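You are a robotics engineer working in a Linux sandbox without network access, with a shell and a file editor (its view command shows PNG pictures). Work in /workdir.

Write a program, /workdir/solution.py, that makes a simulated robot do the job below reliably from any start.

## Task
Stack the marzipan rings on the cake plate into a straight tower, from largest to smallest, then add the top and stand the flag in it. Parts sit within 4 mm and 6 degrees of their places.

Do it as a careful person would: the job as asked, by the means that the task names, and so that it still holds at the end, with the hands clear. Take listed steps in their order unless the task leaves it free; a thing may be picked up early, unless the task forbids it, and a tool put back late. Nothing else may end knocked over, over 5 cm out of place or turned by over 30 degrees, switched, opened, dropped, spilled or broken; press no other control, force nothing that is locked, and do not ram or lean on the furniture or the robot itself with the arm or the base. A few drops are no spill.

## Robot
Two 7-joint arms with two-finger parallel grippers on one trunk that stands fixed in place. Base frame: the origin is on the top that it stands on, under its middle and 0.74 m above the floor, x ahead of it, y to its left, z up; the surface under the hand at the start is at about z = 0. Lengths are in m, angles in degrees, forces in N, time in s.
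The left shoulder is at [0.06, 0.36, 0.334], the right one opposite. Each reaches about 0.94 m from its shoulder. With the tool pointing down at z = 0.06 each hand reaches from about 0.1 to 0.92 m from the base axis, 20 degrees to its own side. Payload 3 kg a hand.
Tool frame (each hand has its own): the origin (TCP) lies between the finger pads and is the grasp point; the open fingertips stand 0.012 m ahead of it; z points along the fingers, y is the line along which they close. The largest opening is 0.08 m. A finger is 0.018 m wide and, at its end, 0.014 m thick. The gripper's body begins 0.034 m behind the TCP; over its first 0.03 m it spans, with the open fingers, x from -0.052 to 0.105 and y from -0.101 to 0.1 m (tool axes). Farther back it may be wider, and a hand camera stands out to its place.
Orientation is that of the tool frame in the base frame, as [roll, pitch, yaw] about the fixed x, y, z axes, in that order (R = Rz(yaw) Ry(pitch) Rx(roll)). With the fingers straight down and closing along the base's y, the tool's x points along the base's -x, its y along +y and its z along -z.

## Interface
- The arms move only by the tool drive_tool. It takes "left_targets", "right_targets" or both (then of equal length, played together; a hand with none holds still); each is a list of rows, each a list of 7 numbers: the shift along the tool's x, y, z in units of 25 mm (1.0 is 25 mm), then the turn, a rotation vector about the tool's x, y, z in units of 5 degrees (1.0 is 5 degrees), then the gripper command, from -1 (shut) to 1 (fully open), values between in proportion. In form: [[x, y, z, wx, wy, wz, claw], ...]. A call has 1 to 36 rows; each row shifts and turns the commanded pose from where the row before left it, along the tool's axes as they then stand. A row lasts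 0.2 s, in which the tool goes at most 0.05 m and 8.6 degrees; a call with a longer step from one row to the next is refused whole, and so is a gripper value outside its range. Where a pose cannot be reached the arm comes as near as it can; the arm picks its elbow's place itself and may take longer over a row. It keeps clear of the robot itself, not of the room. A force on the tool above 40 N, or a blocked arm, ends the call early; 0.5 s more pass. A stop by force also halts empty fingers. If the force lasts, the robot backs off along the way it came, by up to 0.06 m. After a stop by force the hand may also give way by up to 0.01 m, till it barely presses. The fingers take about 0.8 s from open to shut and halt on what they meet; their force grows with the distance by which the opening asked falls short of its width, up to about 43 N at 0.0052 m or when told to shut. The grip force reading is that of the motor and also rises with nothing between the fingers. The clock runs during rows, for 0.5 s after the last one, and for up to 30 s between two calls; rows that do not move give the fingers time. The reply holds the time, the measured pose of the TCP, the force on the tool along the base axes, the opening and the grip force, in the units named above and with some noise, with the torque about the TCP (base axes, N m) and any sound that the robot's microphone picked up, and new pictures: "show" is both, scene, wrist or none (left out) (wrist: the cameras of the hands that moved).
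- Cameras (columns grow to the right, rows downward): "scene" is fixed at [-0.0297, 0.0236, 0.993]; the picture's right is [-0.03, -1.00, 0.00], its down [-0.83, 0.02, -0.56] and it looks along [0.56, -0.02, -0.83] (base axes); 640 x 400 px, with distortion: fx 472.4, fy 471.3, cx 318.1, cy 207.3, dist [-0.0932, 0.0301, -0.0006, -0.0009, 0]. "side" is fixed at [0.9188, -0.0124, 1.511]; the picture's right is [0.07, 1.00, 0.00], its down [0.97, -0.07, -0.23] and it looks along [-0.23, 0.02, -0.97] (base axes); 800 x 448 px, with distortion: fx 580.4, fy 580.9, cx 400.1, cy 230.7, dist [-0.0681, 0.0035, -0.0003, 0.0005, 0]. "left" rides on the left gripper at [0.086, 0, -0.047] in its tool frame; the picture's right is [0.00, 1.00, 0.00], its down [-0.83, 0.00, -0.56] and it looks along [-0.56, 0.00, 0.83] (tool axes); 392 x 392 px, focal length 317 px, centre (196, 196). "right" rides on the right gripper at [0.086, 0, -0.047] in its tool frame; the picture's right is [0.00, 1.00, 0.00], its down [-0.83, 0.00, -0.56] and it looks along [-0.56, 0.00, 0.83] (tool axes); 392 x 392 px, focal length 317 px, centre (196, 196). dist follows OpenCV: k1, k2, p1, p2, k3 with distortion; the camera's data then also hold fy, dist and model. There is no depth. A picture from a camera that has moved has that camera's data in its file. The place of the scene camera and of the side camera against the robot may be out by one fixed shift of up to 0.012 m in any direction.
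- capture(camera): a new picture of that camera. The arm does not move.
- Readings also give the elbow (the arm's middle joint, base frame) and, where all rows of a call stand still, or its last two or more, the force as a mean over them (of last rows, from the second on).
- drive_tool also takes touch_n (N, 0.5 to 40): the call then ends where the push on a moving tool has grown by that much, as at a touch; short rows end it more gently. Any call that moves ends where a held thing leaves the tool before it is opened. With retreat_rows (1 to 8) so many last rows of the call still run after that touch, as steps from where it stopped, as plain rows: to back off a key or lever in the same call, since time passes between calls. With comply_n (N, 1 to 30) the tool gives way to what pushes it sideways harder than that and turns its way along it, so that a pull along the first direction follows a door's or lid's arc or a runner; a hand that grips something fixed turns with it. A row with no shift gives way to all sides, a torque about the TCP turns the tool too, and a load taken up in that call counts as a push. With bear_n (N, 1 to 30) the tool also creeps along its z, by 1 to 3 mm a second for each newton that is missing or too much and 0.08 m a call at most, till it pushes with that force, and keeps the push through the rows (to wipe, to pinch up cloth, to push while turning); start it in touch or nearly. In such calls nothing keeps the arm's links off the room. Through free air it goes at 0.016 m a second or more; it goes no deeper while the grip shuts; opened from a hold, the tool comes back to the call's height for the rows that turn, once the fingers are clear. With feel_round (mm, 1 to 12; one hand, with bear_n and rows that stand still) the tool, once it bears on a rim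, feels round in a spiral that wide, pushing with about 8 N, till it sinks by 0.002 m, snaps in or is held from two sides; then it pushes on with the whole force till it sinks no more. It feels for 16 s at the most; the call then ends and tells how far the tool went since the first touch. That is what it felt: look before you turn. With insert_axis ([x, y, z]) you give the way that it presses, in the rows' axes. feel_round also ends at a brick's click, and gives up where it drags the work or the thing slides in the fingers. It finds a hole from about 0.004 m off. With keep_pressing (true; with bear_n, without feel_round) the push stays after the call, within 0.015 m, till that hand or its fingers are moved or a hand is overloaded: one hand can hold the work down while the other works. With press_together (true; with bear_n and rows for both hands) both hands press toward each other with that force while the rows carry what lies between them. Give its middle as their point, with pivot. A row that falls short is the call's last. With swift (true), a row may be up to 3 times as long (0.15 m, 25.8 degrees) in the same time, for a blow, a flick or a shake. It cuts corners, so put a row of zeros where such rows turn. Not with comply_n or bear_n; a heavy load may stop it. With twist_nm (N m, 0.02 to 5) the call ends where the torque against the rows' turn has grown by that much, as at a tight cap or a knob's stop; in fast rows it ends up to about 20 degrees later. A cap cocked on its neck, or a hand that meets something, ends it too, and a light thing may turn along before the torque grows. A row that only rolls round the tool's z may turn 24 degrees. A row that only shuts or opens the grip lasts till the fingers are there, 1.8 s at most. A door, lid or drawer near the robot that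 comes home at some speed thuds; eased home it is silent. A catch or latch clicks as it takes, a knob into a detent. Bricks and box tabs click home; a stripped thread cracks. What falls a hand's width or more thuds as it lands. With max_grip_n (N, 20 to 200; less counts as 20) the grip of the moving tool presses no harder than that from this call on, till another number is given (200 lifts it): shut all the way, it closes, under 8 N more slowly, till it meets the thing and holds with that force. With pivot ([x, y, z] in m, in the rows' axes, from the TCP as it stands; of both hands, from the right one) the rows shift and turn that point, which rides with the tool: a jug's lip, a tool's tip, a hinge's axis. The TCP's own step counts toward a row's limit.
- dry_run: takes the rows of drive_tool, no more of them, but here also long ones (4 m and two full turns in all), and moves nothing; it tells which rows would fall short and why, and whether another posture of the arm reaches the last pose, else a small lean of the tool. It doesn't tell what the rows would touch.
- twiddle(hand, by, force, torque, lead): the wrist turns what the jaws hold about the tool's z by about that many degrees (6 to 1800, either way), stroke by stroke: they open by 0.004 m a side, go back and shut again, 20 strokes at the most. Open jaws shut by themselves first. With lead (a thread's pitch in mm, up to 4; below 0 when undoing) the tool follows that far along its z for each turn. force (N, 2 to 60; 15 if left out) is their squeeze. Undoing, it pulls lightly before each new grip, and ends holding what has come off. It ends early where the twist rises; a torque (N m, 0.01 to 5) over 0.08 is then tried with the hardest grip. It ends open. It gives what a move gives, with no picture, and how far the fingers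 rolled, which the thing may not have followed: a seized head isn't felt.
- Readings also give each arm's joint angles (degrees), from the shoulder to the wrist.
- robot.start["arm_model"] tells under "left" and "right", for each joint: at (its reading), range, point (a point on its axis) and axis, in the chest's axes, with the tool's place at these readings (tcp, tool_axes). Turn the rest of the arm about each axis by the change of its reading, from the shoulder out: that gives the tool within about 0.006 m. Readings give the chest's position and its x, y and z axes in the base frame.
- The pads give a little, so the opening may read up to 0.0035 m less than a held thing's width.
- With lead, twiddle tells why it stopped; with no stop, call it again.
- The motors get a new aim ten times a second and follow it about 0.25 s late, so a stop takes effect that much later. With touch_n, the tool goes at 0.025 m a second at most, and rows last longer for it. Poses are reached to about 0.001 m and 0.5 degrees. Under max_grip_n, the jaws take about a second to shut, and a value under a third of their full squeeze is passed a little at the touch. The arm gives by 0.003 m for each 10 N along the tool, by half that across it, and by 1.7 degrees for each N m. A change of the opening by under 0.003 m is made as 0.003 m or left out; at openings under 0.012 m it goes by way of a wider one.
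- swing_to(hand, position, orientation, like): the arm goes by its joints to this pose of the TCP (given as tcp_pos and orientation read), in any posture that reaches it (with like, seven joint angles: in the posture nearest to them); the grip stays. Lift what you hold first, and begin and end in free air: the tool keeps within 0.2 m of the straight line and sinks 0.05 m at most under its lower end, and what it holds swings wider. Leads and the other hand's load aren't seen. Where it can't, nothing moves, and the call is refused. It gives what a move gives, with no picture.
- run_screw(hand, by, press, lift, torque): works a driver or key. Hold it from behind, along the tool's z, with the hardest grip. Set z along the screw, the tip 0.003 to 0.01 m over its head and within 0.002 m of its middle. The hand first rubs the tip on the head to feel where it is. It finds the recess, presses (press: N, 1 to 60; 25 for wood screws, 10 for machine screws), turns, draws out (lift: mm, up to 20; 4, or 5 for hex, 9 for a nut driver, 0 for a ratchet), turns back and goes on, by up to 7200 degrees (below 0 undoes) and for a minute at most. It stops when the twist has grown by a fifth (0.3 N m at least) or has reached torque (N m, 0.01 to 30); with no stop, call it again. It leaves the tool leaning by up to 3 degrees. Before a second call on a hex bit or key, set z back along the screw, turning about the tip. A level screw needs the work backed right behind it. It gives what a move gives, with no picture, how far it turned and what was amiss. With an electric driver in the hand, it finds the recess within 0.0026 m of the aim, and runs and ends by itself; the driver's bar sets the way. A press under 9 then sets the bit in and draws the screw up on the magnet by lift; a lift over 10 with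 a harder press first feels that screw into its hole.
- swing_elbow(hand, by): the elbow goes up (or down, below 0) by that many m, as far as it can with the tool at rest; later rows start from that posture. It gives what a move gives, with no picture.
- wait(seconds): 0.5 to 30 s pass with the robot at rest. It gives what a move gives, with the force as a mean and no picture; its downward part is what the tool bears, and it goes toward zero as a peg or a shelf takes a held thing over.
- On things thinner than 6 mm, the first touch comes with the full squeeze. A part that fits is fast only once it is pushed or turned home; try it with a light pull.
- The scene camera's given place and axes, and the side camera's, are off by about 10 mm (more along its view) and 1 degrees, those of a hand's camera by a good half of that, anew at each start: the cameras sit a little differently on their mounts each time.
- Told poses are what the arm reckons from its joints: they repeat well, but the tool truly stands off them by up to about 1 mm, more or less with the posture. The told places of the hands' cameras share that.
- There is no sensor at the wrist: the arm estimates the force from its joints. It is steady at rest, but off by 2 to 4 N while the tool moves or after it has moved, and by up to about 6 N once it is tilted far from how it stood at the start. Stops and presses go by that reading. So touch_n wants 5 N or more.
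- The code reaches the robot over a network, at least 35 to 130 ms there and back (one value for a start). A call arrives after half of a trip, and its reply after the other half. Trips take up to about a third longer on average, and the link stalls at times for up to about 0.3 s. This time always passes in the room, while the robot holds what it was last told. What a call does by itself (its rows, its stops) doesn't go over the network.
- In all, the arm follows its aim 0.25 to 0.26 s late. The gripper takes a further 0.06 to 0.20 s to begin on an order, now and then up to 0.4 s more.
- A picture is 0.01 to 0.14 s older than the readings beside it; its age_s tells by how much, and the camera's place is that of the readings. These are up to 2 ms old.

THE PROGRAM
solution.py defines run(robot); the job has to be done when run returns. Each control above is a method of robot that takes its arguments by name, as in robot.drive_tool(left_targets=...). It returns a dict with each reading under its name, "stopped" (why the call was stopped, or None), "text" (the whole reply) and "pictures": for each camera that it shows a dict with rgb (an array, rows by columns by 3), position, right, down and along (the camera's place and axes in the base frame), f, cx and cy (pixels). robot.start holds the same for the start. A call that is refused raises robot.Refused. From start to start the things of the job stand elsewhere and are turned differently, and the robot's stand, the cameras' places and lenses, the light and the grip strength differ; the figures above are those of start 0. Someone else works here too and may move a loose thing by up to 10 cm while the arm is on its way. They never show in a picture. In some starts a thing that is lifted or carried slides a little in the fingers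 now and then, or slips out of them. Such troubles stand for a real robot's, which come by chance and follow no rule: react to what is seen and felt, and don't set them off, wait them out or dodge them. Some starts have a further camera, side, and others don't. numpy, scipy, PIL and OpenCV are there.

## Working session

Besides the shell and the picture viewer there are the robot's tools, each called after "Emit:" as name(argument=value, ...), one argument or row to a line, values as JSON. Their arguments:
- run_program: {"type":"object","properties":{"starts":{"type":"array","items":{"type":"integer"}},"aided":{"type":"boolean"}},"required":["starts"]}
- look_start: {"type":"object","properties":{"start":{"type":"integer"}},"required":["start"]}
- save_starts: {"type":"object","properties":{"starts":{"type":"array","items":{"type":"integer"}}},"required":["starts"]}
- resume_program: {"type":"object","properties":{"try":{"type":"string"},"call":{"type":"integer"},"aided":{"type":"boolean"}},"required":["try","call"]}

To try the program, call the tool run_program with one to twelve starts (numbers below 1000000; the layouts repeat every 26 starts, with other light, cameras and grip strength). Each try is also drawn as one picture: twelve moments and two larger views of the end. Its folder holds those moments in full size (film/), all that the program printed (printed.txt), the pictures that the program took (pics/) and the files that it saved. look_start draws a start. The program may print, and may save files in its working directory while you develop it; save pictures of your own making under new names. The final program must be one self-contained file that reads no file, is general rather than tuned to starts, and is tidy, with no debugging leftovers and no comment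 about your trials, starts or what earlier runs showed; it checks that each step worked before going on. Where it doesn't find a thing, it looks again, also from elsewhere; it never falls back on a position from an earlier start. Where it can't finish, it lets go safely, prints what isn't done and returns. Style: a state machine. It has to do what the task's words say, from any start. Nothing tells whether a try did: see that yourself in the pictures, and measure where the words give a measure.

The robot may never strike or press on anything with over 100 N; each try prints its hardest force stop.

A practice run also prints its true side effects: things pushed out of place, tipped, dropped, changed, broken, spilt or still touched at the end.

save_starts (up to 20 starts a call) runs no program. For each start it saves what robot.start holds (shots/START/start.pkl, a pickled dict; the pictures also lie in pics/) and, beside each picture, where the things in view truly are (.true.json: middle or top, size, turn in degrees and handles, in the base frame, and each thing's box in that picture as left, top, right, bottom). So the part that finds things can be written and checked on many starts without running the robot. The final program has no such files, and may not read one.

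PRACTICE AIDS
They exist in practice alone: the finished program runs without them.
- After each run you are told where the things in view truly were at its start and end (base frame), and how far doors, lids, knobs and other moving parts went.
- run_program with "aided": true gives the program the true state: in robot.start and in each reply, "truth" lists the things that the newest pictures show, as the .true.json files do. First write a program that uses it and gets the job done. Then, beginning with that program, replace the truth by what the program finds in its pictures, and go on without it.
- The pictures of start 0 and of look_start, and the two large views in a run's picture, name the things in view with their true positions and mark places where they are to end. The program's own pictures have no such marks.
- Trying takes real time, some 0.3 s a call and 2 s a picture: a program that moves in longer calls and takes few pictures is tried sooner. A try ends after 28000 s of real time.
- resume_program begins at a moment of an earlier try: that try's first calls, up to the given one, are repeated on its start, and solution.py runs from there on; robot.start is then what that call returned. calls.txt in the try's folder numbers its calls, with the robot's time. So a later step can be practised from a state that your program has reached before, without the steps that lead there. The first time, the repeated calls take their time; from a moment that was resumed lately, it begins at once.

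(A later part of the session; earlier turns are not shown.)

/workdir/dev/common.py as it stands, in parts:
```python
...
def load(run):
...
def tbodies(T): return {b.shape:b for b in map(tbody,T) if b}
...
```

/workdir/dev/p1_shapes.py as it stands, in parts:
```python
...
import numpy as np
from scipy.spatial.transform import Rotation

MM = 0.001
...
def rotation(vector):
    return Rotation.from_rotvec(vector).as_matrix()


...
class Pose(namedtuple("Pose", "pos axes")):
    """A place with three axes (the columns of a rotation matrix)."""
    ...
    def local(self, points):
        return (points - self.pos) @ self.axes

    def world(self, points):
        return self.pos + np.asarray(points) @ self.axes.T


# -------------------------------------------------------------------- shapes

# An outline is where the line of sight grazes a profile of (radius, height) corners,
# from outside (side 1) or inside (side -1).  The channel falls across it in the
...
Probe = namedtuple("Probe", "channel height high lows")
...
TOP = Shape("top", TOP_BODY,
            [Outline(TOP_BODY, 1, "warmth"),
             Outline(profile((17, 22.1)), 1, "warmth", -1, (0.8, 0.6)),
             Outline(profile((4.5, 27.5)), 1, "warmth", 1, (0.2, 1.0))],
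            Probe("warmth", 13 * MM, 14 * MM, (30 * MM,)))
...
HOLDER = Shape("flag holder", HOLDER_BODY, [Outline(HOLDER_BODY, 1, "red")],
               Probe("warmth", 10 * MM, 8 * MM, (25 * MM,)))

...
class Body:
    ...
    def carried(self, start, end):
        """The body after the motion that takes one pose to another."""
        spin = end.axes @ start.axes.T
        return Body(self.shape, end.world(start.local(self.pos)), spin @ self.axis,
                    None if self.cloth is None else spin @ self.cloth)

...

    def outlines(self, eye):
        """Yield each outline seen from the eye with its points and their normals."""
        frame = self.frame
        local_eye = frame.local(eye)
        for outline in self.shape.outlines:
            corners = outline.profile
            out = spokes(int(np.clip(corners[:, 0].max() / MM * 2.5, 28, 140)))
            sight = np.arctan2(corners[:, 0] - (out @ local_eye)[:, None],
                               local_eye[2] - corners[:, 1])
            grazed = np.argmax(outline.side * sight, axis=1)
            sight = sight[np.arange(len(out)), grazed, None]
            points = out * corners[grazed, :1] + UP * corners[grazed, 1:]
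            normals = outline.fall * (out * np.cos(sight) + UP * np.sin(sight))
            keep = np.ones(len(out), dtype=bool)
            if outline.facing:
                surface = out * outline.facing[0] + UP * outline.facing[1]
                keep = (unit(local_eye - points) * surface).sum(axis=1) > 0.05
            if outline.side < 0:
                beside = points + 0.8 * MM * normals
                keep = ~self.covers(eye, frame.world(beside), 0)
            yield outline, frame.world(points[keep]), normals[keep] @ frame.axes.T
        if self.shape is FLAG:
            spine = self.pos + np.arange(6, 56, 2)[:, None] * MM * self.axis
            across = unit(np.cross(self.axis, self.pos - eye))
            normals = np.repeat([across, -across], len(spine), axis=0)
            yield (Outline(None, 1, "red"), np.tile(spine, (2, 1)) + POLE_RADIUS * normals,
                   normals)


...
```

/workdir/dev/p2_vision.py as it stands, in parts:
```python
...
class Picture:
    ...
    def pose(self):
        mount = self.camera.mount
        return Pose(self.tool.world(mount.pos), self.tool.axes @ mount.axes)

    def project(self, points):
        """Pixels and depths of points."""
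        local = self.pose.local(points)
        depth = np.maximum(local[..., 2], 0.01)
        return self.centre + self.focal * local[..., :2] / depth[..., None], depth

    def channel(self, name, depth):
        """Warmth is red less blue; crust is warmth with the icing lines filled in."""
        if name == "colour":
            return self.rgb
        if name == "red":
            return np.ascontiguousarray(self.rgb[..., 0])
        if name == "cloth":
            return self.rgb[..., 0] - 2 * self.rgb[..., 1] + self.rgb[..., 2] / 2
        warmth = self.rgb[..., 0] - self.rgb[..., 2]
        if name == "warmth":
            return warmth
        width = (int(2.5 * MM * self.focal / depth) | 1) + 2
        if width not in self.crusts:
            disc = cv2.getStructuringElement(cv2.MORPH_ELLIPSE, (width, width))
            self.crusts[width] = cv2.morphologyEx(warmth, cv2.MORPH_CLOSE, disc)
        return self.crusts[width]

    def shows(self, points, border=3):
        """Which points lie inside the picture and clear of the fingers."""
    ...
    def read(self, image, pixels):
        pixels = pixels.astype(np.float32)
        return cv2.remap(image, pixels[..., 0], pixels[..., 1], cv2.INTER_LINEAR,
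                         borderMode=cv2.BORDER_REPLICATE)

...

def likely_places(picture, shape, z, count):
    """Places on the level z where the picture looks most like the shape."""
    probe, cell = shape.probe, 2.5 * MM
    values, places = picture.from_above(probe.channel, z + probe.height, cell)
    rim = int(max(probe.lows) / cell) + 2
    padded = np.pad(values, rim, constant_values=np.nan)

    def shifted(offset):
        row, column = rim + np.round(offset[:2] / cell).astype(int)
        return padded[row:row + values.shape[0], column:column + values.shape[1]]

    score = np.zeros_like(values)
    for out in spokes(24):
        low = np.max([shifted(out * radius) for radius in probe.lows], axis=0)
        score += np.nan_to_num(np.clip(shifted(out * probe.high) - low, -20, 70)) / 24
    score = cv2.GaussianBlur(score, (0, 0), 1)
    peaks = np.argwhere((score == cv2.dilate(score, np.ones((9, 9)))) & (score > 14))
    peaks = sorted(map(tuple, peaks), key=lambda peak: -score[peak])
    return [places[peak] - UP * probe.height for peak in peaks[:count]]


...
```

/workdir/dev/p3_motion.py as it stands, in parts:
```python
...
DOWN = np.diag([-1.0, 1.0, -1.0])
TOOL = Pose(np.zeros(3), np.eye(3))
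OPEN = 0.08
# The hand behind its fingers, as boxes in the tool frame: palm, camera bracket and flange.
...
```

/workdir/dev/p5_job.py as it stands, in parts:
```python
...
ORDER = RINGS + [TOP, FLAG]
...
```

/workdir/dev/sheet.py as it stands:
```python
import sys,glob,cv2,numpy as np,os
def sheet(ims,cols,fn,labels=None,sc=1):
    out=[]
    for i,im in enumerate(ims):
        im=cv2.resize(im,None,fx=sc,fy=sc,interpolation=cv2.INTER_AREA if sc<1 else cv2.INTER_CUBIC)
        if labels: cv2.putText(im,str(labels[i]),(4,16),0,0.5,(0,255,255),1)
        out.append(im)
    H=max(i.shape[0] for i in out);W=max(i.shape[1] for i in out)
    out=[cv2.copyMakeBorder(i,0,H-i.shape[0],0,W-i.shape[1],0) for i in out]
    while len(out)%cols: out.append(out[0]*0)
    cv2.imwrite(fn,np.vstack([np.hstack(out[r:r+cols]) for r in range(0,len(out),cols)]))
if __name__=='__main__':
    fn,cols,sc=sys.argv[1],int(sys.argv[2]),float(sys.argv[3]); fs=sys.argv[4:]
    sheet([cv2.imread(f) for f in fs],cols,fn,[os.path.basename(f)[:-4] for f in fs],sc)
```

View /workdir/v/a.png

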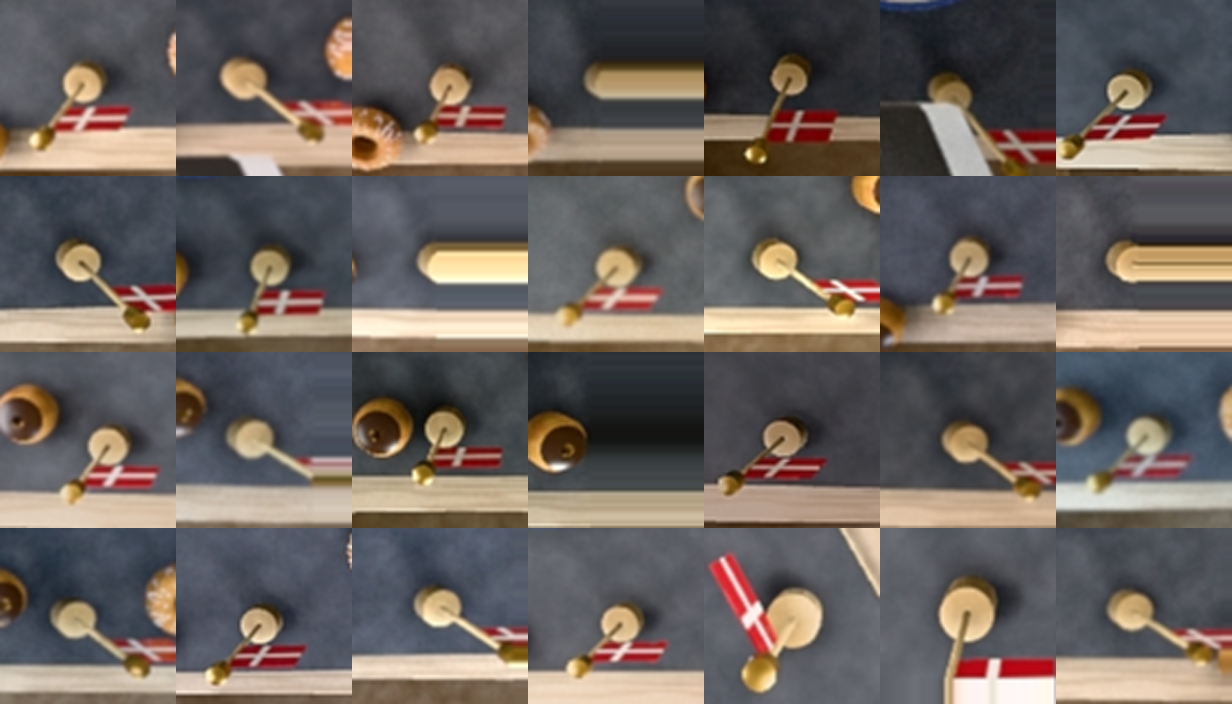

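```bash
cd /workdir; python3 - <<'EOF'
def sub(p,*pairs):
    s=open(p).read()
    for a,b in pairs:
        assert s.count(a)==1,(p,a,s.count(a))
        s=s.replace(a,b)
    open(p,'w').write(s)
sub('dev/p1_shapes.py',
('''from scipy.spatial.transform import Rotation
''','''from scipy.ndimage import map_coordinates
from scipy.optimize import least_squares
from scipy.spatial.transform import Rotation
'''),
('''Probe("warmth", 10 * MM, 8 * MM, (25 * MM,)))''','''Probe("green", 12 * MM, 8 * MM, (22 * MM,)))'''),
('''    def outlines(self, eye):''','''    def struck(self, eye, rays):
        """Where rays from above first meet the body, and which of them do."""
        frame, shape = self.frame, self.shape
        start, steps = frame.local(eye), rays @ frame.axes
        levels = np.arange(shape.height, 0, -0.2 * MM)
        reach = (levels - start[2]) / np.minimum(steps[:, 2:], -1e-3)
        radii = np.hypot(start[0] + reach * steps[:, :1], start[1] + reach * steps[:, 1:2])
        inside = ((radii < np.interp(levels, shape.levels, shape.outer))
                  & (radii > np.interp(levels, shape.levels, shape.inner)))
        first = reach[np.arange(len(rays)), inside.argmax(axis=1)]
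        return eye + first[:, None] * rays, inside.any(axis=1)

    def outlines(self, eye):'''))
sub('dev/p2_vision.py',
('''        if name == "red":
            return np.ascontiguousarray(self.rgb[..., 0])
''','''        if name in ("red", "green"):
            return np.ascontiguousarray(self.rgb[..., int(name == "green")])
        if name == "icing":
            return self.rgb[..., 2] / (self.rgb[..., 0] + 30)
'''),
('''def likely_places(''','''class Imprint:
    """A part's surface as seen just before it is gripped, to follow it in the fingers.

    A slide is six numbers: a shift and a rotation vector in the tool frame.
    """

    SPREAD = np.array([5 * MM, 2 * MM, 5 * MM, 0.1, 0.2, 0.07])
    SLIDES = np.array(list(product(np.arange(-9, 10, 1.5) * MM, [0], np.arange(-3, 13, 1.5) * MM,
                                   np.arange(-3, 4) * 0.07, np.arange(-4, 5) * 0.09, [0])))

    def __init__(self, picture, body):
        self.body, self.slide = body.carried(picture.tool, TOOL), np.zeros(6)
        self.channel = "red" if body.shape is TOP else "icing"
        grid = np.stack(np.meshgrid(*(np.arange(0, n, 3) for n in picture.size)), axis=-1)
        pixels = grid.reshape(-1, 2)
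        rays = np.column_stack([(pixels - picture.centre) / picture.focal, np.ones(len(pixels))])
        points, hit = body.struck(picture.pose.pos, rays @ picture.pose.axes.T)
        hit = (hit & picture.shows(points)).reshape(grid.shape[:2]).astype(np.uint8)
        inner = cv2.erode(hit, np.ones((5, 5))).ravel() > 0
        self.points = picture.tool.local(points[inner])
        self.looks = [self.sample(picture, image, self.slide, self.points)
                      for image in self.images(picture)]

    def images(self, picture):
        image = picture.channel(self.channel, 1)
        return [cv2.GaussianBlur(image, (0, 0), blur) for blur in (3, 1)]

    @staticmethod
    def sample(picture, image, slides, points):
        """The image at the points after each slide, with mean 0 and spread 1."""
        moved = points @ np.swapaxes(rotation(slides[..., 3:]), -1, -2) + slides[..., None, :3]
        pixels = picture.project(picture.tool.world(moved))[0]
        values = map_coordinates(image, [pixels[..., 1], pixels[..., 0]], order=1, mode="nearest")
        values -= values.mean(axis=-1, keepdims=True)
        return values / (values.std(axis=-1, keepdims=True) + 1e-6)

    def follow(self, picture):
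        """The part as it now lies in the tool frame, or None if it is not recognised."""
        images = self.images(picture)
        seen = np.flatnonzero(picture.shows(picture.tool.world(self.points), 0))

        def refine(slide):
            for image, look in zip(images, self.looks):
                def misses(scaled):
                    values = self.sample(picture, image, scaled * self.SPREAD, self.points[seen])
                    return np.concatenate([np.tanh(values - look[seen]) / 2, scaled])

                slide = least_squares(misses, slide / self.SPREAD, diff_step=1e-3,
                                      xtol=1e-3).x * self.SPREAD
            values = self.sample(picture, images[1], slide, self.points[seen])
            return np.mean(values * self.looks[1][seen]), slide

        likeness, slide = refine(self.slide)
        if likeness < 0.85:
            few = seen[::len(seen) // 300 + 1]
            rough = self.sample(picture, images[0], self.SLIDES, self.points[few]) @ self.looks[0][few]
            likeness, slide = max([(likeness, slide), *map(refine, self.SLIDES[np.argsort(-rough)[:6]])],
                                  key=lambda result: result[0])
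        self.likeness = likeness
        if likeness < 0.6:
            return None
        self.slide = slide
        return self.body.carried(TOOL, Pose(slide[:3], rotation(slide[3:])))


def likely_places('''))
sub('dev/p3_motion.py',('''TOOL = Pose(np.zeros(3), np.eye(3))
''',''))
sub('dev/p1_shapes.py',('''        return self.pos + np.asarray(points) @ self.axes.T

''','''        return self.pos + np.asarray(points) @ self.axes.T


TOOL = Pose(np.zeros(3), np.eye(3))

'''))
EOF
cat > /tmp/b.py <<'EOF'
exec(open('/workdir/dev/common.py').read())
st,log=pickle.load(open('runs/007_start0/log.pkl','rb'))
st,cams,P=load('007_start0')
for h in cams: cams[h].mount=Pose(*log[-1][1]['snap']['mounts'][h]); cams[h].doubt=MM
rng=np.random.default_rng(0)
for a,b in zip(P,P[1:]):
    if a.tag.startswith('carry') and b.tag.startswith('set_down'):
        T=tbodies(a.truth); sh=[s for s in ORDER if a.tag.endswith(' '+s.name)][0]
        if sh not in T: continue
        t=time.time(); I=Imprint(a,T[sh]); r=I.follow(b); line=f'{sh.name} n={len(I.points)} {I.likeness:.2f} {I.slide[:3]*1000} {np.degrees(I.slide[3:])} {time.time()-t:.1f}s'
        I.slide=np.array([.004,0,-.005,.05,-.1,0]); t=time.time(); r=I.follow(b)
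        print(line,f'| {I.likeness:.2f} {I.slide[:3]*1000} {np.degrees(I.slide[3:])} {time.time()-t:.1f}s')
EOF
python3 /tmp/b.py
```

```text
145 mm ring n=1595 1.00 [-0.01  0.02  0.02] [ 0.04  0.04 -0.02] 0.2s | 1.00 [-0.01  0.02  0.02] [ 0.04  0.04 -0.02] 0.1s
135 mm ring n=1490 1.00 [-0.01 -0.01 -0.02] [-0.   -0.03  0.  ] 0.1s | 1.00 [-0.01 -0.01  0.01] [-0.16  0.06 -0.02] 0.1s
125 mm ring n=1665 1.00 [-0.   -0.   -0.02] [-0.   -0.05 -0.02] 0.1s | 1.00 [ 0.    0.01 -0.02] [ 0.01 -0.05 -0.03] 0.1s
115 mm ring n=1378 1.00 [ 0.   -0.02 -0.04] [ 0.   -0.05  0.02] 0.1s | 1.00 [ 0.   -0.02 -0.03] [-0.04 -0.02  0.02] 0.1s
105 mm ring n=1378 1.00 [-0.03  0.01  0.03] [0.08 0.03 0.01] 0.1s | 1.00 [-0.03  0.01  0.03] [0.08 0.03 0.01] 0.1s
95 mm ring n=1663 1.00 [-0.    0.01 -0.01] [-0.01 -0.06  0.01] 0.1s | 1.00 [-0.    0.01 -0.01] [-0.01 -0.06  0.01] 0.1s
95 mm ring n=1542 1.00 [ 0.02 -0.02 -0.03] [-0.02 -0.05 -0.01] 0.1s | 1.00 [ 0.02 -0.02 -0.03] [-0.02 -0.05 -0.01] 0.1s
95 mm ring n=1566 1.00 [ 0.03  0.02 -0.02] [ 0.01 -0.02 -0.01] 0.1s | 1.00 [ 0.03  0.02 -0.02] [ 0.02 -0.02 -0.01] 0.1s
95 mm ring n=1280 0.99 [-1.71 -0.32  1.14] [ 0.18 -0.48 -3.81] 0.4s | 0.99 [-1.71 -0.32  1.14] [ 0.18 -0.48 -3.81] 1.2s
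85 mm ring n=1510 1.00 [ 0.07 -0.   -0.05] [ 0.03 -0.07 -0.06] 0.1s | 1.00 [ 0.07 -0.   -0.05] [ 0.03 -0.07 -0.06] 0.1s
85 mm ring n=1516 1.00 [-0. -0.  0.] [0.02 0.   0.06] 0.1s | 1.00 [-0. -0.  0.] [0.02 0.   0.05] 0.1s
85 mm ring n=1309 0.99 [-0.28  0.06  2.94] [ 0.81  0.17 -1.04] 0.1s | 0.99 [-0.28  0.06  2.94] [ 0.81  0.17 -1.04] 0.1s
75 mm ring n=1472 0.99 [-0.  0.  0.] [ 0. -0.  0.] 0.1s | 0.99 [ 0.02 -0.02  0.03] [-0.    0.05  0.03] 0.1s
75 mm ring n=1399 0.98 [-0.    0.02  0.  ] [-0.07  0.   -0.06] 0.1s | 0.98 [-0.01  0.02  0.01] [-0.06 -0.   -0.05] 0.1s
75 mm ring n=1383 1.00 [-0.02  0.03  0.01] [-0.02 -0.02 -0.02] 0.1s | 1.00 [-0.02  0.03  0.01] [-0.02 -0.02 -0.02] 0.1s
75 mm ring n=1309 1.00 [-0.01  0.02  0.02] [ 0.02  0.01 -0.  ] 0.1s | 1.00 [-0.01  0.02  0.02] [ 0.02  0.01 -0.  ] 0.1s
75 mm ring n=1364 1.00 [-0.04  0.02  0.06] [-0.02  0.03 -0.01] 0.1s | 1.00 [-0.04  0.02  0.05] [-0.02  0.03 -0.01] 0.1s
75 mm ring n=1336 1.00 [-0.02  0.    0.03] [-0.03 -0.07 -0.03] 0.1s | 1.00 [-0.03  0.01  0.03] [-0.03 -0.07 -0.04] 0.1s
75 mm ring n=1282 1.00 [ 0.1  -0.04 -0.12] [0.11 0.12 0.03] 0.1s | 1.00 [ 0.1  -0.04 -0.12] [0.11 0.12 0.03] 0.0s
```

```bash
cd /workdir/dev && wc -l p*.py tail_dev.py build.sh && cat build.sh && cat p1_shapes.py
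```

```text
  253 p1_shapes.py
  346 p2_vision.py
  231 p3_motion.py
  119 p4_grips.py
  415 p5_job.py
   34 plantest.py
  110 profilefit.py
   49 tail_dev.py
    5 build.sh
 1562 total
#!/bin/bash
cd /workdir
cat dev/p[0-9]_*.py > solution.py
[ "$1" = dev ] && cat dev/tail_dev.py >> solution.py
python3 -c "import ast;ast.parse(open('/workdir/solution.py').read())" && wc -l solution.py
"""Stack the marzipan rings on the cake plate, add the top and stand the flag in it.

Every part is round about an axis, so each is found by fitting its outline to the
pictures of the hand cameras.  The same fit calibrates those cameras, tells how a part
lies in the fingers and checks it once it is set down.  Lengths are in metres and
angles in degrees; a part's place is the middle of its underside.
"""
from collections import Counter, namedtuple
from itertools import product

import cv2
import numpy as np
from scipy.ndimage import map_coordinates
from scipy.optimize import least_squares
from scipy.spatial.transform import Rotation

MM = 0.001
UP = np.array([0.0, 0.0, 1.0])


# ------------------------------------------------------------------ geometry

def unit(v):
    return v / np.maximum(np.linalg.norm(v, axis=-1, keepdims=True), 1e-12)


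def turn(axis, degrees):
    return Rotation.from_euler(axis, degrees, degrees=True).as_matrix()


def rotation(vector):
    return Rotation.from_rotvec(vector).as_matrix()


def lean_vector(axis):
    """Rotation vector of the shortest turn from straight up to the axis."""
    hinge = np.array([-axis[1], axis[0], 0.0])
    return unit(hinge) * np.arctan2(np.linalg.norm(hinge), axis[2])


def angle_between(a, b):
    return float(np.degrees(np.arccos(np.clip(a @ b, -1, 1))))


def spokes(count):
    """Unit vectors spread evenly round the z axis."""
    angles = np.arange(count) * 2 * np.pi / count
    return np.stack([np.cos(angles), np.sin(angles), np.zeros(count)], axis=1)


def box_distance(points, low, high):
    """Distance of points from a box, below zero inside it."""
    beyond = np.maximum(np.subtract(low, points), np.subtract(points, high))
    return np.linalg.norm(np.maximum(beyond, 0), axis=-1) + np.minimum(beyond.max(axis=-1), 0)


def box_corners(low, high):
    return np.array(list(product(*zip(low, high))))


def apart(a, b):
    """Level distance between two places."""
    return float(np.linalg.norm((a - b)[:2]))


class Pose(namedtuple("Pose", "pos axes")):
    """A place with three axes (the columns of a rotation matrix)."""

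    def shifted(self, offset):
        return Pose(self.pos + offset, self.axes)

    def backed(self, distance):
        return self.shifted(-distance * self.axes[:, 2])

    def local(self, points):
        return (points - self.pos) @ self.axes

    def world(self, points):
        return self.pos + np.asarray(points) @ self.axes.T


TOOL = Pose(np.zeros(3), np.eye(3))


# -------------------------------------------------------------------- shapes

# An outline is where the line of sight grazes a profile of (radius, height) corners,
# from outside (side 1) or inside (side -1).  The channel falls across it in the
# direction of `fall`.  With `facing`, only stretches that face the camera count.
Outline = namedtuple("Outline", "profile side channel fall facing", defaults=(1, None))
# A probe tells a shape roughly from above: the channel is high on one circle at this
# height and low on the others.
Probe = namedtuple("Probe", "channel height high lows")


def profile(*corners):
    return np.array(corners, dtype=float) * MM


class Shape:
    def __init__(self, name, outer, outlines, probe, inner=None):
        self.name, self.outlines, self.probe = name, outlines, probe
        self.radius, self.height = outer.max(axis=0)
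        self.levels = np.linspace(0, self.height, int(self.height / (4 * MM)) + 2)
        self.outer = np.interp(self.levels, outer[:, 1], outer[:, 0])
        self.inner = (np.zeros_like(self.levels) if inner is None
                      else np.interp(self.levels, inner[:, 1], inner[:, 0]))
        self.surface = np.concatenate([
            spokes(int(radius / MM) + 4) * radius + UP * z
            for radii in (self.outer, self.inner) for radius, z in zip(radii, self.levels)
            if radius > 0])


WALL = 18 * MM
RING_OUTSIDE = profile((6.3, 0), (8.9, 1.1), (8.8, 11.6), (6.5, 15.7), (2, 17))
RING_INSIDE = profile((-5, 0), (-7.6, 1.1), (-8.4, 5.8), (-8.1, 11.6), (-5.9, 15.7), (-2, 17))


def ring_shape(diameter):
    middle = (diameter - WALL) / 2
    outer, inner = RING_OUTSIDE + [middle, 0], RING_INSIDE + [middle, 0]
    return Shape(f"{diameter / MM:.0f} mm ring", outer,
                 [Outline(outer, 1, "crust"), Outline(inner, -1, "crust", -1)],
                 Probe("crust", 8 * MM, middle, (middle + 17 * MM, max(middle - 15 * MM, 0))),
                 inner)


RINGS = [ring_shape(diameter * MM) for diameter in range(145, 50, -10)]

TOP_BODY = profile((19.4, 0), (20.9, 2), (20.8, 16), (16.9, 22), (11, 25.3), (4.5, 27.5))
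TOP = Shape("top", TOP_BODY,
            [Outline(TOP_BODY, 1, "warmth"),
             Outline(profile((17, 22.1)), 1, "warmth", -1, (0.8, 0.6)),
             Outline(profile((4.5, 27.5)), 1, "warmth", 1, (0.2, 1.0))],
            Probe("warmth", 13 * MM, 14 * MM, (30 * MM,)))

PLATE_FLOOR = 11 * MM
PLATE = Shape("plate", profile((88, 0), (92, 14), (92, 18)),
              [Outline(profile((85.4, 17.5)), 1, "red")],
              Probe("red", 16 * MM, 80 * MM, (92 * MM,)),
              profile((1, 0), (1, 10), (79, 12), (86, 18)))

HOLDER_BODY = profile((13.8, 0), (13.8, 15))
HOLDER = Shape("flag holder", HOLDER_BODY, [Outline(HOLDER_BODY, 1, "red")],
               Probe("green", 12 * MM, 8 * MM, (22 * MM,)))

POLE_RADIUS = 2.25 * MM
KNOB = profile((6.15, 96), (6.15, 106))
FLAG = Shape("flag", profile((2.25, 0), (2.25, 95), (6.15, 96), (6.15, 106)),
             [Outline(KNOB, 1, "colour"),
              Outline(profile((1.2, 0)), 1, "red", 1, (1.0, -0.3))], None)
CLOTH = np.array([(out, z) for out in range(6, 47, 4) for z in range(57, 90, 4)]) * MM


class Body:
    """A shape at a place.  `cloth` is the direction in which the flag flies."""

    def __init__(self, shape, pos, axis=UP, cloth=None):
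        self.shape, self.cloth = shape, cloth
        self.pos, self.axis = np.array(pos, dtype=float), unit(np.array(axis, dtype=float))

    def copy(self):
        return Body(self.shape, self.pos, self.axis, self.cloth)

    @property
    def frame(self):
        return Pose(self.pos, rotation(lean_vector(self.axis)))

    @property
    def middle(self):
        return self.pos + self.axis * self.shape.height / 2

    @property
    def tilt(self):
        return angle_between(self.axis, UP)

    def carried(self, start, end):
        """The body after the motion that takes one pose to another."""
        spin = end.axes @ start.axes.T
        return Body(self.shape, end.world(start.local(self.pos)), spin @ self.axis,
                    None if self.cloth is None else spin @ self.cloth)

    @property
    def lowest(self):
        return self.pos[2] - self.shape.radius * np.sin(np.radians(self.tilt))

    def cloth_points(self, direction):
        out = unit(direction - (direction @ self.axis) * self.axis)
        return self.pos + CLOTH[:, :1] * out + CLOTH[:, 1:] * self.axis

    def points(self):
        points = self.frame.world(self.shape.surface)
        if self.cloth is None:
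            return points
        return np.concatenate([points, self.cloth_points(self.cloth)])

    def covers(self, eye, points, margin):
        """Which lines of sight through the points meet the body, before or behind them."""
        frame, shape = self.frame, self.shape
        eye, rays = frame.local(eye), (points - eye) @ frame.axes
        rise = np.where(np.abs(rays[:, 2:]) > 1e-9, rays[:, 2:], 1e-9)
        reach = (shape.levels - eye[2]) / rise
        radii = np.hypot(eye[0] + reach * rays[:, :1], eye[1] + reach * rays[:, 1:2])
        return (((radii < shape.outer + margin) & (reach > 0)).any(axis=1)
                & (radii > shape.inner - margin).any(axis=1))

    def struck(self, eye, rays):
        """Where rays from above first meet the body, and which of them do."""
        frame, shape = self.frame, self.shape
        start, steps = frame.local(eye), rays @ frame.axes
        levels = np.arange(shape.height, 0, -0.2 * MM)
        reach = (levels - start[2]) / np.minimum(steps[:, 2:], -1e-3)
        radii = np.hypot(start[0] + reach * steps[:, :1], start[1] + reach * steps[:, 1:2])
        inside = ((radii < np.interp(levels, shape.levels, shape.outer))
                  & (radii > np.interp(levels, shape.levels, shape.inner)))
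        first = reach[np.arange(len(rays)), inside.argmax(axis=1)]
        return eye + first[:, None] * rays, inside.any(axis=1)

    def outlines(self, eye):
        """Yield each outline seen from the eye with its points and their normals."""
        frame = self.frame
        local_eye = frame.local(eye)
        for outline in self.shape.outlines:
            corners = outline.profile
            out = spokes(int(np.clip(corners[:, 0].max() / MM * 2.5, 28, 140)))
            sight = np.arctan2(corners[:, 0] - (out @ local_eye)[:, None],
                               local_eye[2] - corners[:, 1])
            grazed = np.argmax(outline.side * sight, axis=1)
            sight = sight[np.arange(len(out)), grazed, None]
            points = out * corners[grazed, :1] + UP * corners[grazed, 1:]
            normals = outline.fall * (out * np.cos(sight) + UP * np.sin(sight))
            keep = np.ones(len(out), dtype=bool)
            if outline.facing:
                surface = out * outline.facing[0] + UP * outline.facing[1]
                keep = (unit(local_eye - points) * surface).sum(axis=1) > 0.05
            if outline.side < 0:
                beside = points + 0.8 * MM * normals
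                keep = ~self.covers(eye, frame.world(beside), 0)
            yield outline, frame.world(points[keep]), normals[keep] @ frame.axes.T
        if self.shape is FLAG:
            spine = self.pos + np.arange(6, 56, 2)[:, None] * MM * self.axis
            across = unit(np.cross(self.axis, self.pos - eye))
            normals = np.repeat([across, -across], len(spine), axis=0)
            yield (Outline(None, 1, "red"), np.tile(spine, (2, 1)) + POLE_RADIUS * normals,
                   normals)


def finger_boxes(gap):
    """Tip and root of the finger on the tool's +y side, as boxes in the tool frame."""
    return (([-9 * MM, gap / 2, -0.06], [9 * MM, gap / 2 + 14 * MM, 12 * MM]),
            ([-11 * MM, gap / 2 + 4 * MM, -0.06], [11 * MM, gap / 2 + 28 * MM, -12 * MM]))
```

```bash
cd /workdir/dev && cat p2_vision.py
```

```text
# -------------------------------------------------------------------- vision

class Picture:
    """A hand camera's picture.  Its pose follows the calibration of that camera."""

    def __init__(self, camera, shot, tcp, gap):
        self.camera, self.gap = camera, gap
        self.tool = Pose(np.array(tcp), Camera.axes_of(shot) @ camera.told.axes.T)
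        self.focal, self.centre = shot["f"], np.array([shot["cx"], shot["cy"]]) - 0.5
        self.rgb = np.asarray(shot["rgb"], dtype=np.float32)
        self.size = np.array(self.rgb.shape[1::-1])
        self.crusts = {}

    @property
    def pose(self):
        mount = self.camera.mount
        return Pose(self.tool.world(mount.pos), self.tool.axes @ mount.axes)

    def project(self, points):
        """Pixels and depths of points."""
        local = self.pose.local(points)
        depth = np.maximum(local[..., 2], 0.01)
        return self.centre + self.focal * local[..., :2] / depth[..., None], depth

    def channel(self, name, depth):
        """Warmth is red less blue; crust is warmth with the icing lines filled in."""
        if name == "colour":
            return self.rgb
        if name in ("red", "green"):
            return np.ascontiguousarray(self.rgb[..., int(name == "green")])
        if name == "icing":
            return self.rgb[..., 2] / (self.rgb[..., 0] + 30)
        if name == "cloth":
            return self.rgb[..., 0] - 2 * self.rgb[..., 1] + self.rgb[..., 2] / 2
        warmth = self.rgb[..., 0] - self.rgb[..., 2]
        if name == "warmth":
            return warmth
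        width = (int(2.5 * MM * self.focal / depth) | 1) + 2
        if width not in self.crusts:
            disc = cv2.getStructuringElement(cv2.MORPH_ELLIPSE, (width, width))
            self.crusts[width] = cv2.morphologyEx(warmth, cv2.MORPH_CLOSE, disc)
        return self.crusts[width]

    def shows(self, points, border=3):
        """Which points lie inside the picture and clear of the fingers."""
        pixels, depth = self.project(points)
        seen = ((pixels > border) & (pixels < self.size - 1 - border)).all(axis=-1) & (depth > 0.02)
        eye = self.camera.mount.pos
        rays = self.tool.local(points) - eye
        rays[np.abs(rays) < 1e-9] = 1e-9
        margin = self.camera.doubt + 1.5 * MM
        for mirror in ([1, 1, 1], [1, -1, 1]):
            for low, high in finger_boxes(self.gap):
                near = (np.subtract(low, margin) - eye * mirror) / (rays * mirror)
                far = (np.add(high, margin) - eye * mirror) / (rays * mirror)
                seen &= np.minimum(near, far).max(axis=-1) > np.maximum(near, far).min(axis=-1)
        return seen

    def read(self, image, pixels):
        pixels = pixels.astype(np.float32)
        return cv2.remap(image, pixels[..., 0], pixels[..., 1], cv2.INTER_LINEAR,
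                         borderMode=cv2.BORDER_REPLICATE)

    def from_above(self, channel, z, cell):
        """The channel on the level plane at z: (values with NaN where unseen, places)."""
        eye = self.pose.pos
        ahead = self.pose.axes[:, 2]
        depth = (eye[2] - z) / max(-ahead[2], 0.5)
        steps = np.arange(-0.85 * depth, 0.85 * depth, cell)
        places = np.stack(np.meshgrid(steps, steps, [0.0], indexing="ij"), axis=-1)[:, :, 0]
        places += eye + depth * ahead
        places[..., 2] = z
        image = cv2.GaussianBlur(self.channel(channel, depth), (0, 0),
                                 0.4 * cell * self.focal / depth)
        values = self.read(image, self.project(places)[0])
        values[~self.shows(places, 0)] = np.nan
        return values, places


class Camera:
    """Where a hand camera sits on its tool: as told, and as calibrated."""

    def __init__(self, tool, shot):
        self.told = Pose(tool.local(np.array(shot["position"])), tool.axes.T @ self.axes_of(shot))
        self.mount = self.told
        self.doubt = 6 * MM

    @staticmethod
    def axes_of(shot):
        axes = np.stack([shot["right"], shot["down"], shot["along"]], axis=1)
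        return Rotation.from_matrix(axes).as_matrix()


Edges = namedtuple("Edges", "points normals pixels found seen")
EDGE_STEP = 20
EDGE_BLOOM = 0.4


def find_edges(picture, body, others, reach):
    """Search the picture across the body's outlines, up to `reach` to either side."""
    eye, axes = picture.pose
    results = [(np.zeros((0, 3)), np.zeros((0, 2)), np.zeros((0, 2)), np.zeros(0, dtype=bool))]
    total = 0
    for outline, points, normals in body.outlines(eye):
        total += len(points)
        keep = picture.shows(points)
        for other in others:
            if outline.side > 0 or other.middle[2] > body.middle[2] - 8 * MM:
                keep &= ~other.covers(eye, points + MM * normals, 1.2 * MM)
        if not keep.any():
            continue
        points, normals = points[keep], unit((normals[keep] @ axes)[:, :2])
        pixels, depth = picture.project(points)
        depth = np.median(depth)
        span = max(2.5, reach * picture.focal / depth)
        offsets = np.arange(-round(2 * span) - 3, round(2 * span) + 4) / 2
        lines = pixels[:, None] + offsets[:, None] * normals[:, None]
        along = (normals[:, ::-1] * [1, -1])[:, None]
        image = picture.channel(outline.channel, depth)
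        values = sum(picture.read(image, lines + k * along) for k in (-0.8, 0, 0.8)) / 3
        steps = values[:, :-6] - values[:, 6:]
        sharp = steps + values[:, 2:-4] - values[:, 4:-2]
        if outline.channel == "colour":
            steps, sharp = (np.linalg.norm(v, axis=-1) for v in (steps, sharp))
        offsets = offsets[3:-3]
        peaks = (sharp[:, 1:-1] >= sharp[:, :-2]) & (sharp[:, 1:-1] > sharp[:, 2:])
        liking = peaks * sharp[:, 1:-1] * np.exp(-0.6 * (offsets[1:-1] / span) ** 2)
        rows, best = np.arange(len(points)), liking.argmax(axis=1) + 1
        before, at, after = (sharp[rows, best + k] for k in (-1, 0, 1))
        shift = offsets[best] + 0.25 * (before - after) / np.minimum(before - 2 * at + after, -1e-6)
        found = (liking.max(axis=1) > 0) & (steps[rows, best] > EDGE_STEP)
        results.append((body.frame.local(points), normals,
                        pixels + np.where(found, shift - EDGE_BLOOM, 0)[:, None] * normals, found))
    points, normals, pixels, found = map(np.concatenate, zip(*results))
    return Edges(points, normals, pixels, found, len(points) / total)


def edge_misses(picture, body, edges):
    """Miss of each edge point, in units of its usual scatter, and that unit in pixels."""
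    pixels, depth = picture.project(body.frame.world(edges.points))
    scatter = np.hypot(0.5, 0.3 * MM * picture.focal / depth)
    return ((pixels - edges.pixels) * edges.normals).sum(axis=1) / scatter, scatter


class Match(namedtuple("Match", "body share seen")):
    """`seen` is how much of the outline was in view, `share` how much of that was there."""

    def good(self, seen=0.35):
        return self.seen >= seen and self.share >= 0.65


def compare(pictures, body, others):
    hits, seen = [], 0
    for picture in pictures:
        edges = find_edges(picture, body, others, 1.5 * MM)
        hits.extend(edges.found & (np.abs(edge_misses(picture, body, edges)[0]) < 2.2))
        seen += edges.seen
    return Match(body, sum(hits) / max(len(hits), 1), seen)


# What is known of a body beforehand: spreads of its place along three axes and of its
# tilt about them.
Belief = namedtuple("Belief", "shift tilt axes", defaults=(np.eye(3),))
LEVEL = Belief((0.03, 0.03, 0.5 * MM), (0.3, 0.3, 0.3))
LOOSE = Belief((0.03, 0.03, 6 * MM), (12, 12, 12))
WIDEST = np.array([16, 12, 8, 5, 3, 1.5, 1.5]) * MM
WIDE = np.array([8, 5, 3, 1.5, 1.5]) * MM
NARROW = np.array([4, 2, 1.5]) * MM
SHARED_ERROR = 3


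def fit(sightings, beliefs, others=(), reaches=WIDE, camera=None):
    """Move bodies, and a camera's mount if given, till outlines and edges agree.

    `sightings` are (picture, body) pairs; `beliefs` maps each body to its Belief.
    """
    slots = {body: slice(6 * i, 6 * i + 6) for i, body in enumerate(beliefs)}
    believed = {body: body.copy() for body in beliefs}
    size = 6 * len(beliefs) + 6
    mount_slot = slice(size - 6, size)
    mount_spread = np.repeat([10 * MM, np.radians(0.8)], 3)
    for reach in reaches:
        measured = [(picture, body, find_edges(picture, body,
                                               [o for o in others if o is not body], reach))
                    for picture, body in sightings]
        for _ in range(3):
            normal, pull = np.zeros((size, size)), np.zeros(size)
            for picture, body, edges in measured:
                misses, scatter = edge_misses(picture, body, edges)
                points = body.frame.world(edges.points)
                local = picture.pose.local(points)
                across = (edges.normals * local[:, :2]).sum(axis=1) / local[:, 2]
                slope = np.column_stack([edges.normals, -across])
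                slope *= (picture.focal / local[:, 2] / scatter)[:, None]
                in_base = slope @ picture.pose.axes.T
                rows = np.zeros((len(points), size))
                rows[:, slots[body]] = np.hstack([in_base, np.cross(points - body.pos, in_base)])
                if picture.camera is camera:
                    rows[:, mount_slot] = -np.hstack([slope, np.cross(local, slope)])
                weights = edges.found / (1 + (misses * MM / reach) ** 2) / SHARED_ERROR ** 2
                normal += rows.T @ (rows * weights[:, None])
                pull -= rows.T @ (misses * weights)
            for body, belief in beliefs.items():
                axes = np.kron(np.eye(2), belief.axes)
                spread = np.concatenate([belief.shift, np.radians(belief.tilt)])
                stiffness = axes @ np.diag(spread ** -2.0) @ axes.T
                drift = np.concatenate([body.pos - believed[body].pos,
                                        np.cross(believed[body].axis, body.axis)])
                normal[slots[body], slots[body]] += stiffness
                pull[slots[body]] -= stiffness @ drift
            normal[mount_slot, mount_slot] += np.diag(mount_spread ** -2.0)
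            if camera:
                told, mount = camera.told, camera.mount
                twist = Rotation.from_matrix(told.axes.T @ mount.axes).as_rotvec()
                pull[mount_slot] -= np.concatenate([told.local(mount.pos), twist]) / mount_spread ** 2
            step = np.linalg.solve(normal, pull)
            for body, slot in slots.items():
                body.pos = body.pos + step[slot][:3]
                body.axis = rotation(step[slot][3:]) @ body.axis
            if camera:
                shift, twist = step[mount_slot].reshape(2, 3)
                camera.mount = Pose(mount.world(shift), mount.axes @ rotation(twist))


def match(pictures, guess, belief, others, reaches=WIDE):
    body = guess.copy()
    fit([(picture, body) for picture in pictures], {body: belief}, others, reaches)
    return compare(pictures, body, others)


class Imprint:
    """A part's surface as seen just before it is gripped, to follow it in the fingers.

    A slide is six numbers: a shift and a rotation vector in the tool frame.
    """

    SPREAD = np.array([5 * MM, 2 * MM, 5 * MM, 0.1, 0.2, 0.07])
    SLIDES = np.array(list(product(np.arange(-9, 10, 1.5) * MM, [0], np.arange(-3, 13, 1.5) * MM,
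                                   np.arange(-3, 4) * 0.07, np.arange(-4, 5) * 0.09, [0])))

    def __init__(self, picture, body):
        self.body, self.slide = body.carried(picture.tool, TOOL), np.zeros(6)
        self.channel = "red" if body.shape is TOP else "icing"
        grid = np.stack(np.meshgrid(*(np.arange(0, n, 3) for n in picture.size)), axis=-1)
        pixels = grid.reshape(-1, 2)
        rays = np.column_stack([(pixels - picture.centre) / picture.focal, np.ones(len(pixels))])
        points, hit = body.struck(picture.pose.pos, rays @ picture.pose.axes.T)
        hit = (hit & picture.shows(points)).reshape(grid.shape[:2]).astype(np.uint8)
        inner = cv2.erode(hit, np.ones((5, 5))).ravel() > 0
        self.points = picture.tool.local(points[inner])
        self.looks = [self.sample(picture, image, self.slide, self.points)
                      for image in self.images(picture)]

    def images(self, picture):
        image = picture.channel(self.channel, 1)
        return [cv2.GaussianBlur(image, (0, 0), blur) for blur in (3, 1)]

    @staticmethod
    def sample(picture, image, slides, points):
        """The image at the points after each slide, with mean 0 and spread 1."""
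        moved = points @ np.swapaxes(rotation(slides[..., 3:]), -1, -2) + slides[..., None, :3]
        pixels = picture.project(picture.tool.world(moved))[0]
        values = map_coordinates(image, [pixels[..., 1], pixels[..., 0]], order=1, mode="nearest")
        values -= values.mean(axis=-1, keepdims=True)
        return values / (values.std(axis=-1, keepdims=True) + 1e-6)

    def follow(self, picture):
        """The part as it now lies in the tool frame, or None if it is not recognised."""
        images = self.images(picture)
        seen = np.flatnonzero(picture.shows(picture.tool.world(self.points), 0))

        def refine(slide):
            for image, look in zip(images, self.looks):
                def misses(scaled):
                    values = self.sample(picture, image, scaled * self.SPREAD, self.points[seen])
                    return np.concatenate([np.tanh(values - look[seen]) / 2, scaled])

                slide = least_squares(misses, slide / self.SPREAD, diff_step=1e-3,
                                      xtol=1e-3).x * self.SPREAD
            values = self.sample(picture, images[1], slide, self.points[seen])
            return np.mean(values * self.looks[1][seen]), slide

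        likeness, slide = refine(self.slide)
        if likeness < 0.85:
            few = seen[::len(seen) // 300 + 1]
            rough = self.sample(picture, images[0], self.SLIDES, self.points[few]) @ self.looks[0][few]
            likeness, slide = max([(likeness, slide), *map(refine, self.SLIDES[np.argsort(-rough)[:6]])],
                                  key=lambda result: result[0])
        self.likeness = likeness
        if likeness < 0.6:
            return None
        self.slide = slide
        return self.body.carried(TOOL, Pose(slide[:3], rotation(slide[3:])))


def likely_places(picture, shape, z, count):
    """Places on the level z where the picture looks most like the shape."""
    probe, cell = shape.probe, 2.5 * MM
    values, places = picture.from_above(probe.channel, z + probe.height, cell)
    rim = int(max(probe.lows) / cell) + 2
    padded = np.pad(values, rim, constant_values=np.nan)

    def shifted(offset):
        row, column = rim + np.round(offset[:2] / cell).astype(int)
        return padded[row:row + values.shape[0], column:column + values.shape[1]]

    score = np.zeros_like(values)
    for out in spokes(24):
        low = np.max([shifted(out * radius) for radius in probe.lows], axis=0)
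        score += np.nan_to_num(np.clip(shifted(out * probe.high) - low, -20, 70)) / 24
    score = cv2.GaussianBlur(score, (0, 0), 1)
    peaks = np.argwhere((score == cv2.dilate(score, np.ones((9, 9)))) & (score > 14))
    peaks = sorted(map(tuple, peaks), key=lambda peak: -score[peak])
    return [places[peak] - UP * probe.height for peak in peaks[:count]]


def cloth_share(pictures, flag, direction):
    """Share of a cloth flying in this direction that shows red in the pictures."""
    points = flag.cloth_points(direction)
    red = []
    for picture in pictures:
        pixels = picture.project(points)[0][None]
        values = picture.read(picture.channel("cloth", 1), pixels)[0]
        red.extend(values[picture.shows(points)] > 40)
    return sum(red) / max(len(red), len(points))


BOARD_HEIGHT = 11.2 * MM
# The board's corners, measured from the flag holder, which is a part of it.
BOARD = (np.array([-0.295, -0.481]), np.array([0.045, 0.379]))


def board_contrast(picture, board):
    """How clearly the picture shows the edges of a dark board at this pose."""
    corners = np.column_stack([box_corners(*BOARD)[[0, 1, 3, 2]], np.zeros(4)])
    sides = np.roll(corners, -1, axis=0) - corners
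    rim = corners + np.linspace(0.05, 0.95, 25)[:, None, None] * sides
    outward = 9 * MM * unit(np.cross(UP, sides))
    inside, outside = (board.world(rim + k * outward).reshape(-1, 3) for k in (-1, 1))
    inner, outer = (picture.read(picture.rgb, picture.project(points)[0][None])[0]
                    for points in (inside, outside))
    steps = np.minimum(np.linalg.norm(outer - inner, axis=1), 60)
    steps = steps[picture.shows(inside) & picture.shows(outside)]
    return steps.sum() / max(len(steps), 30)
```

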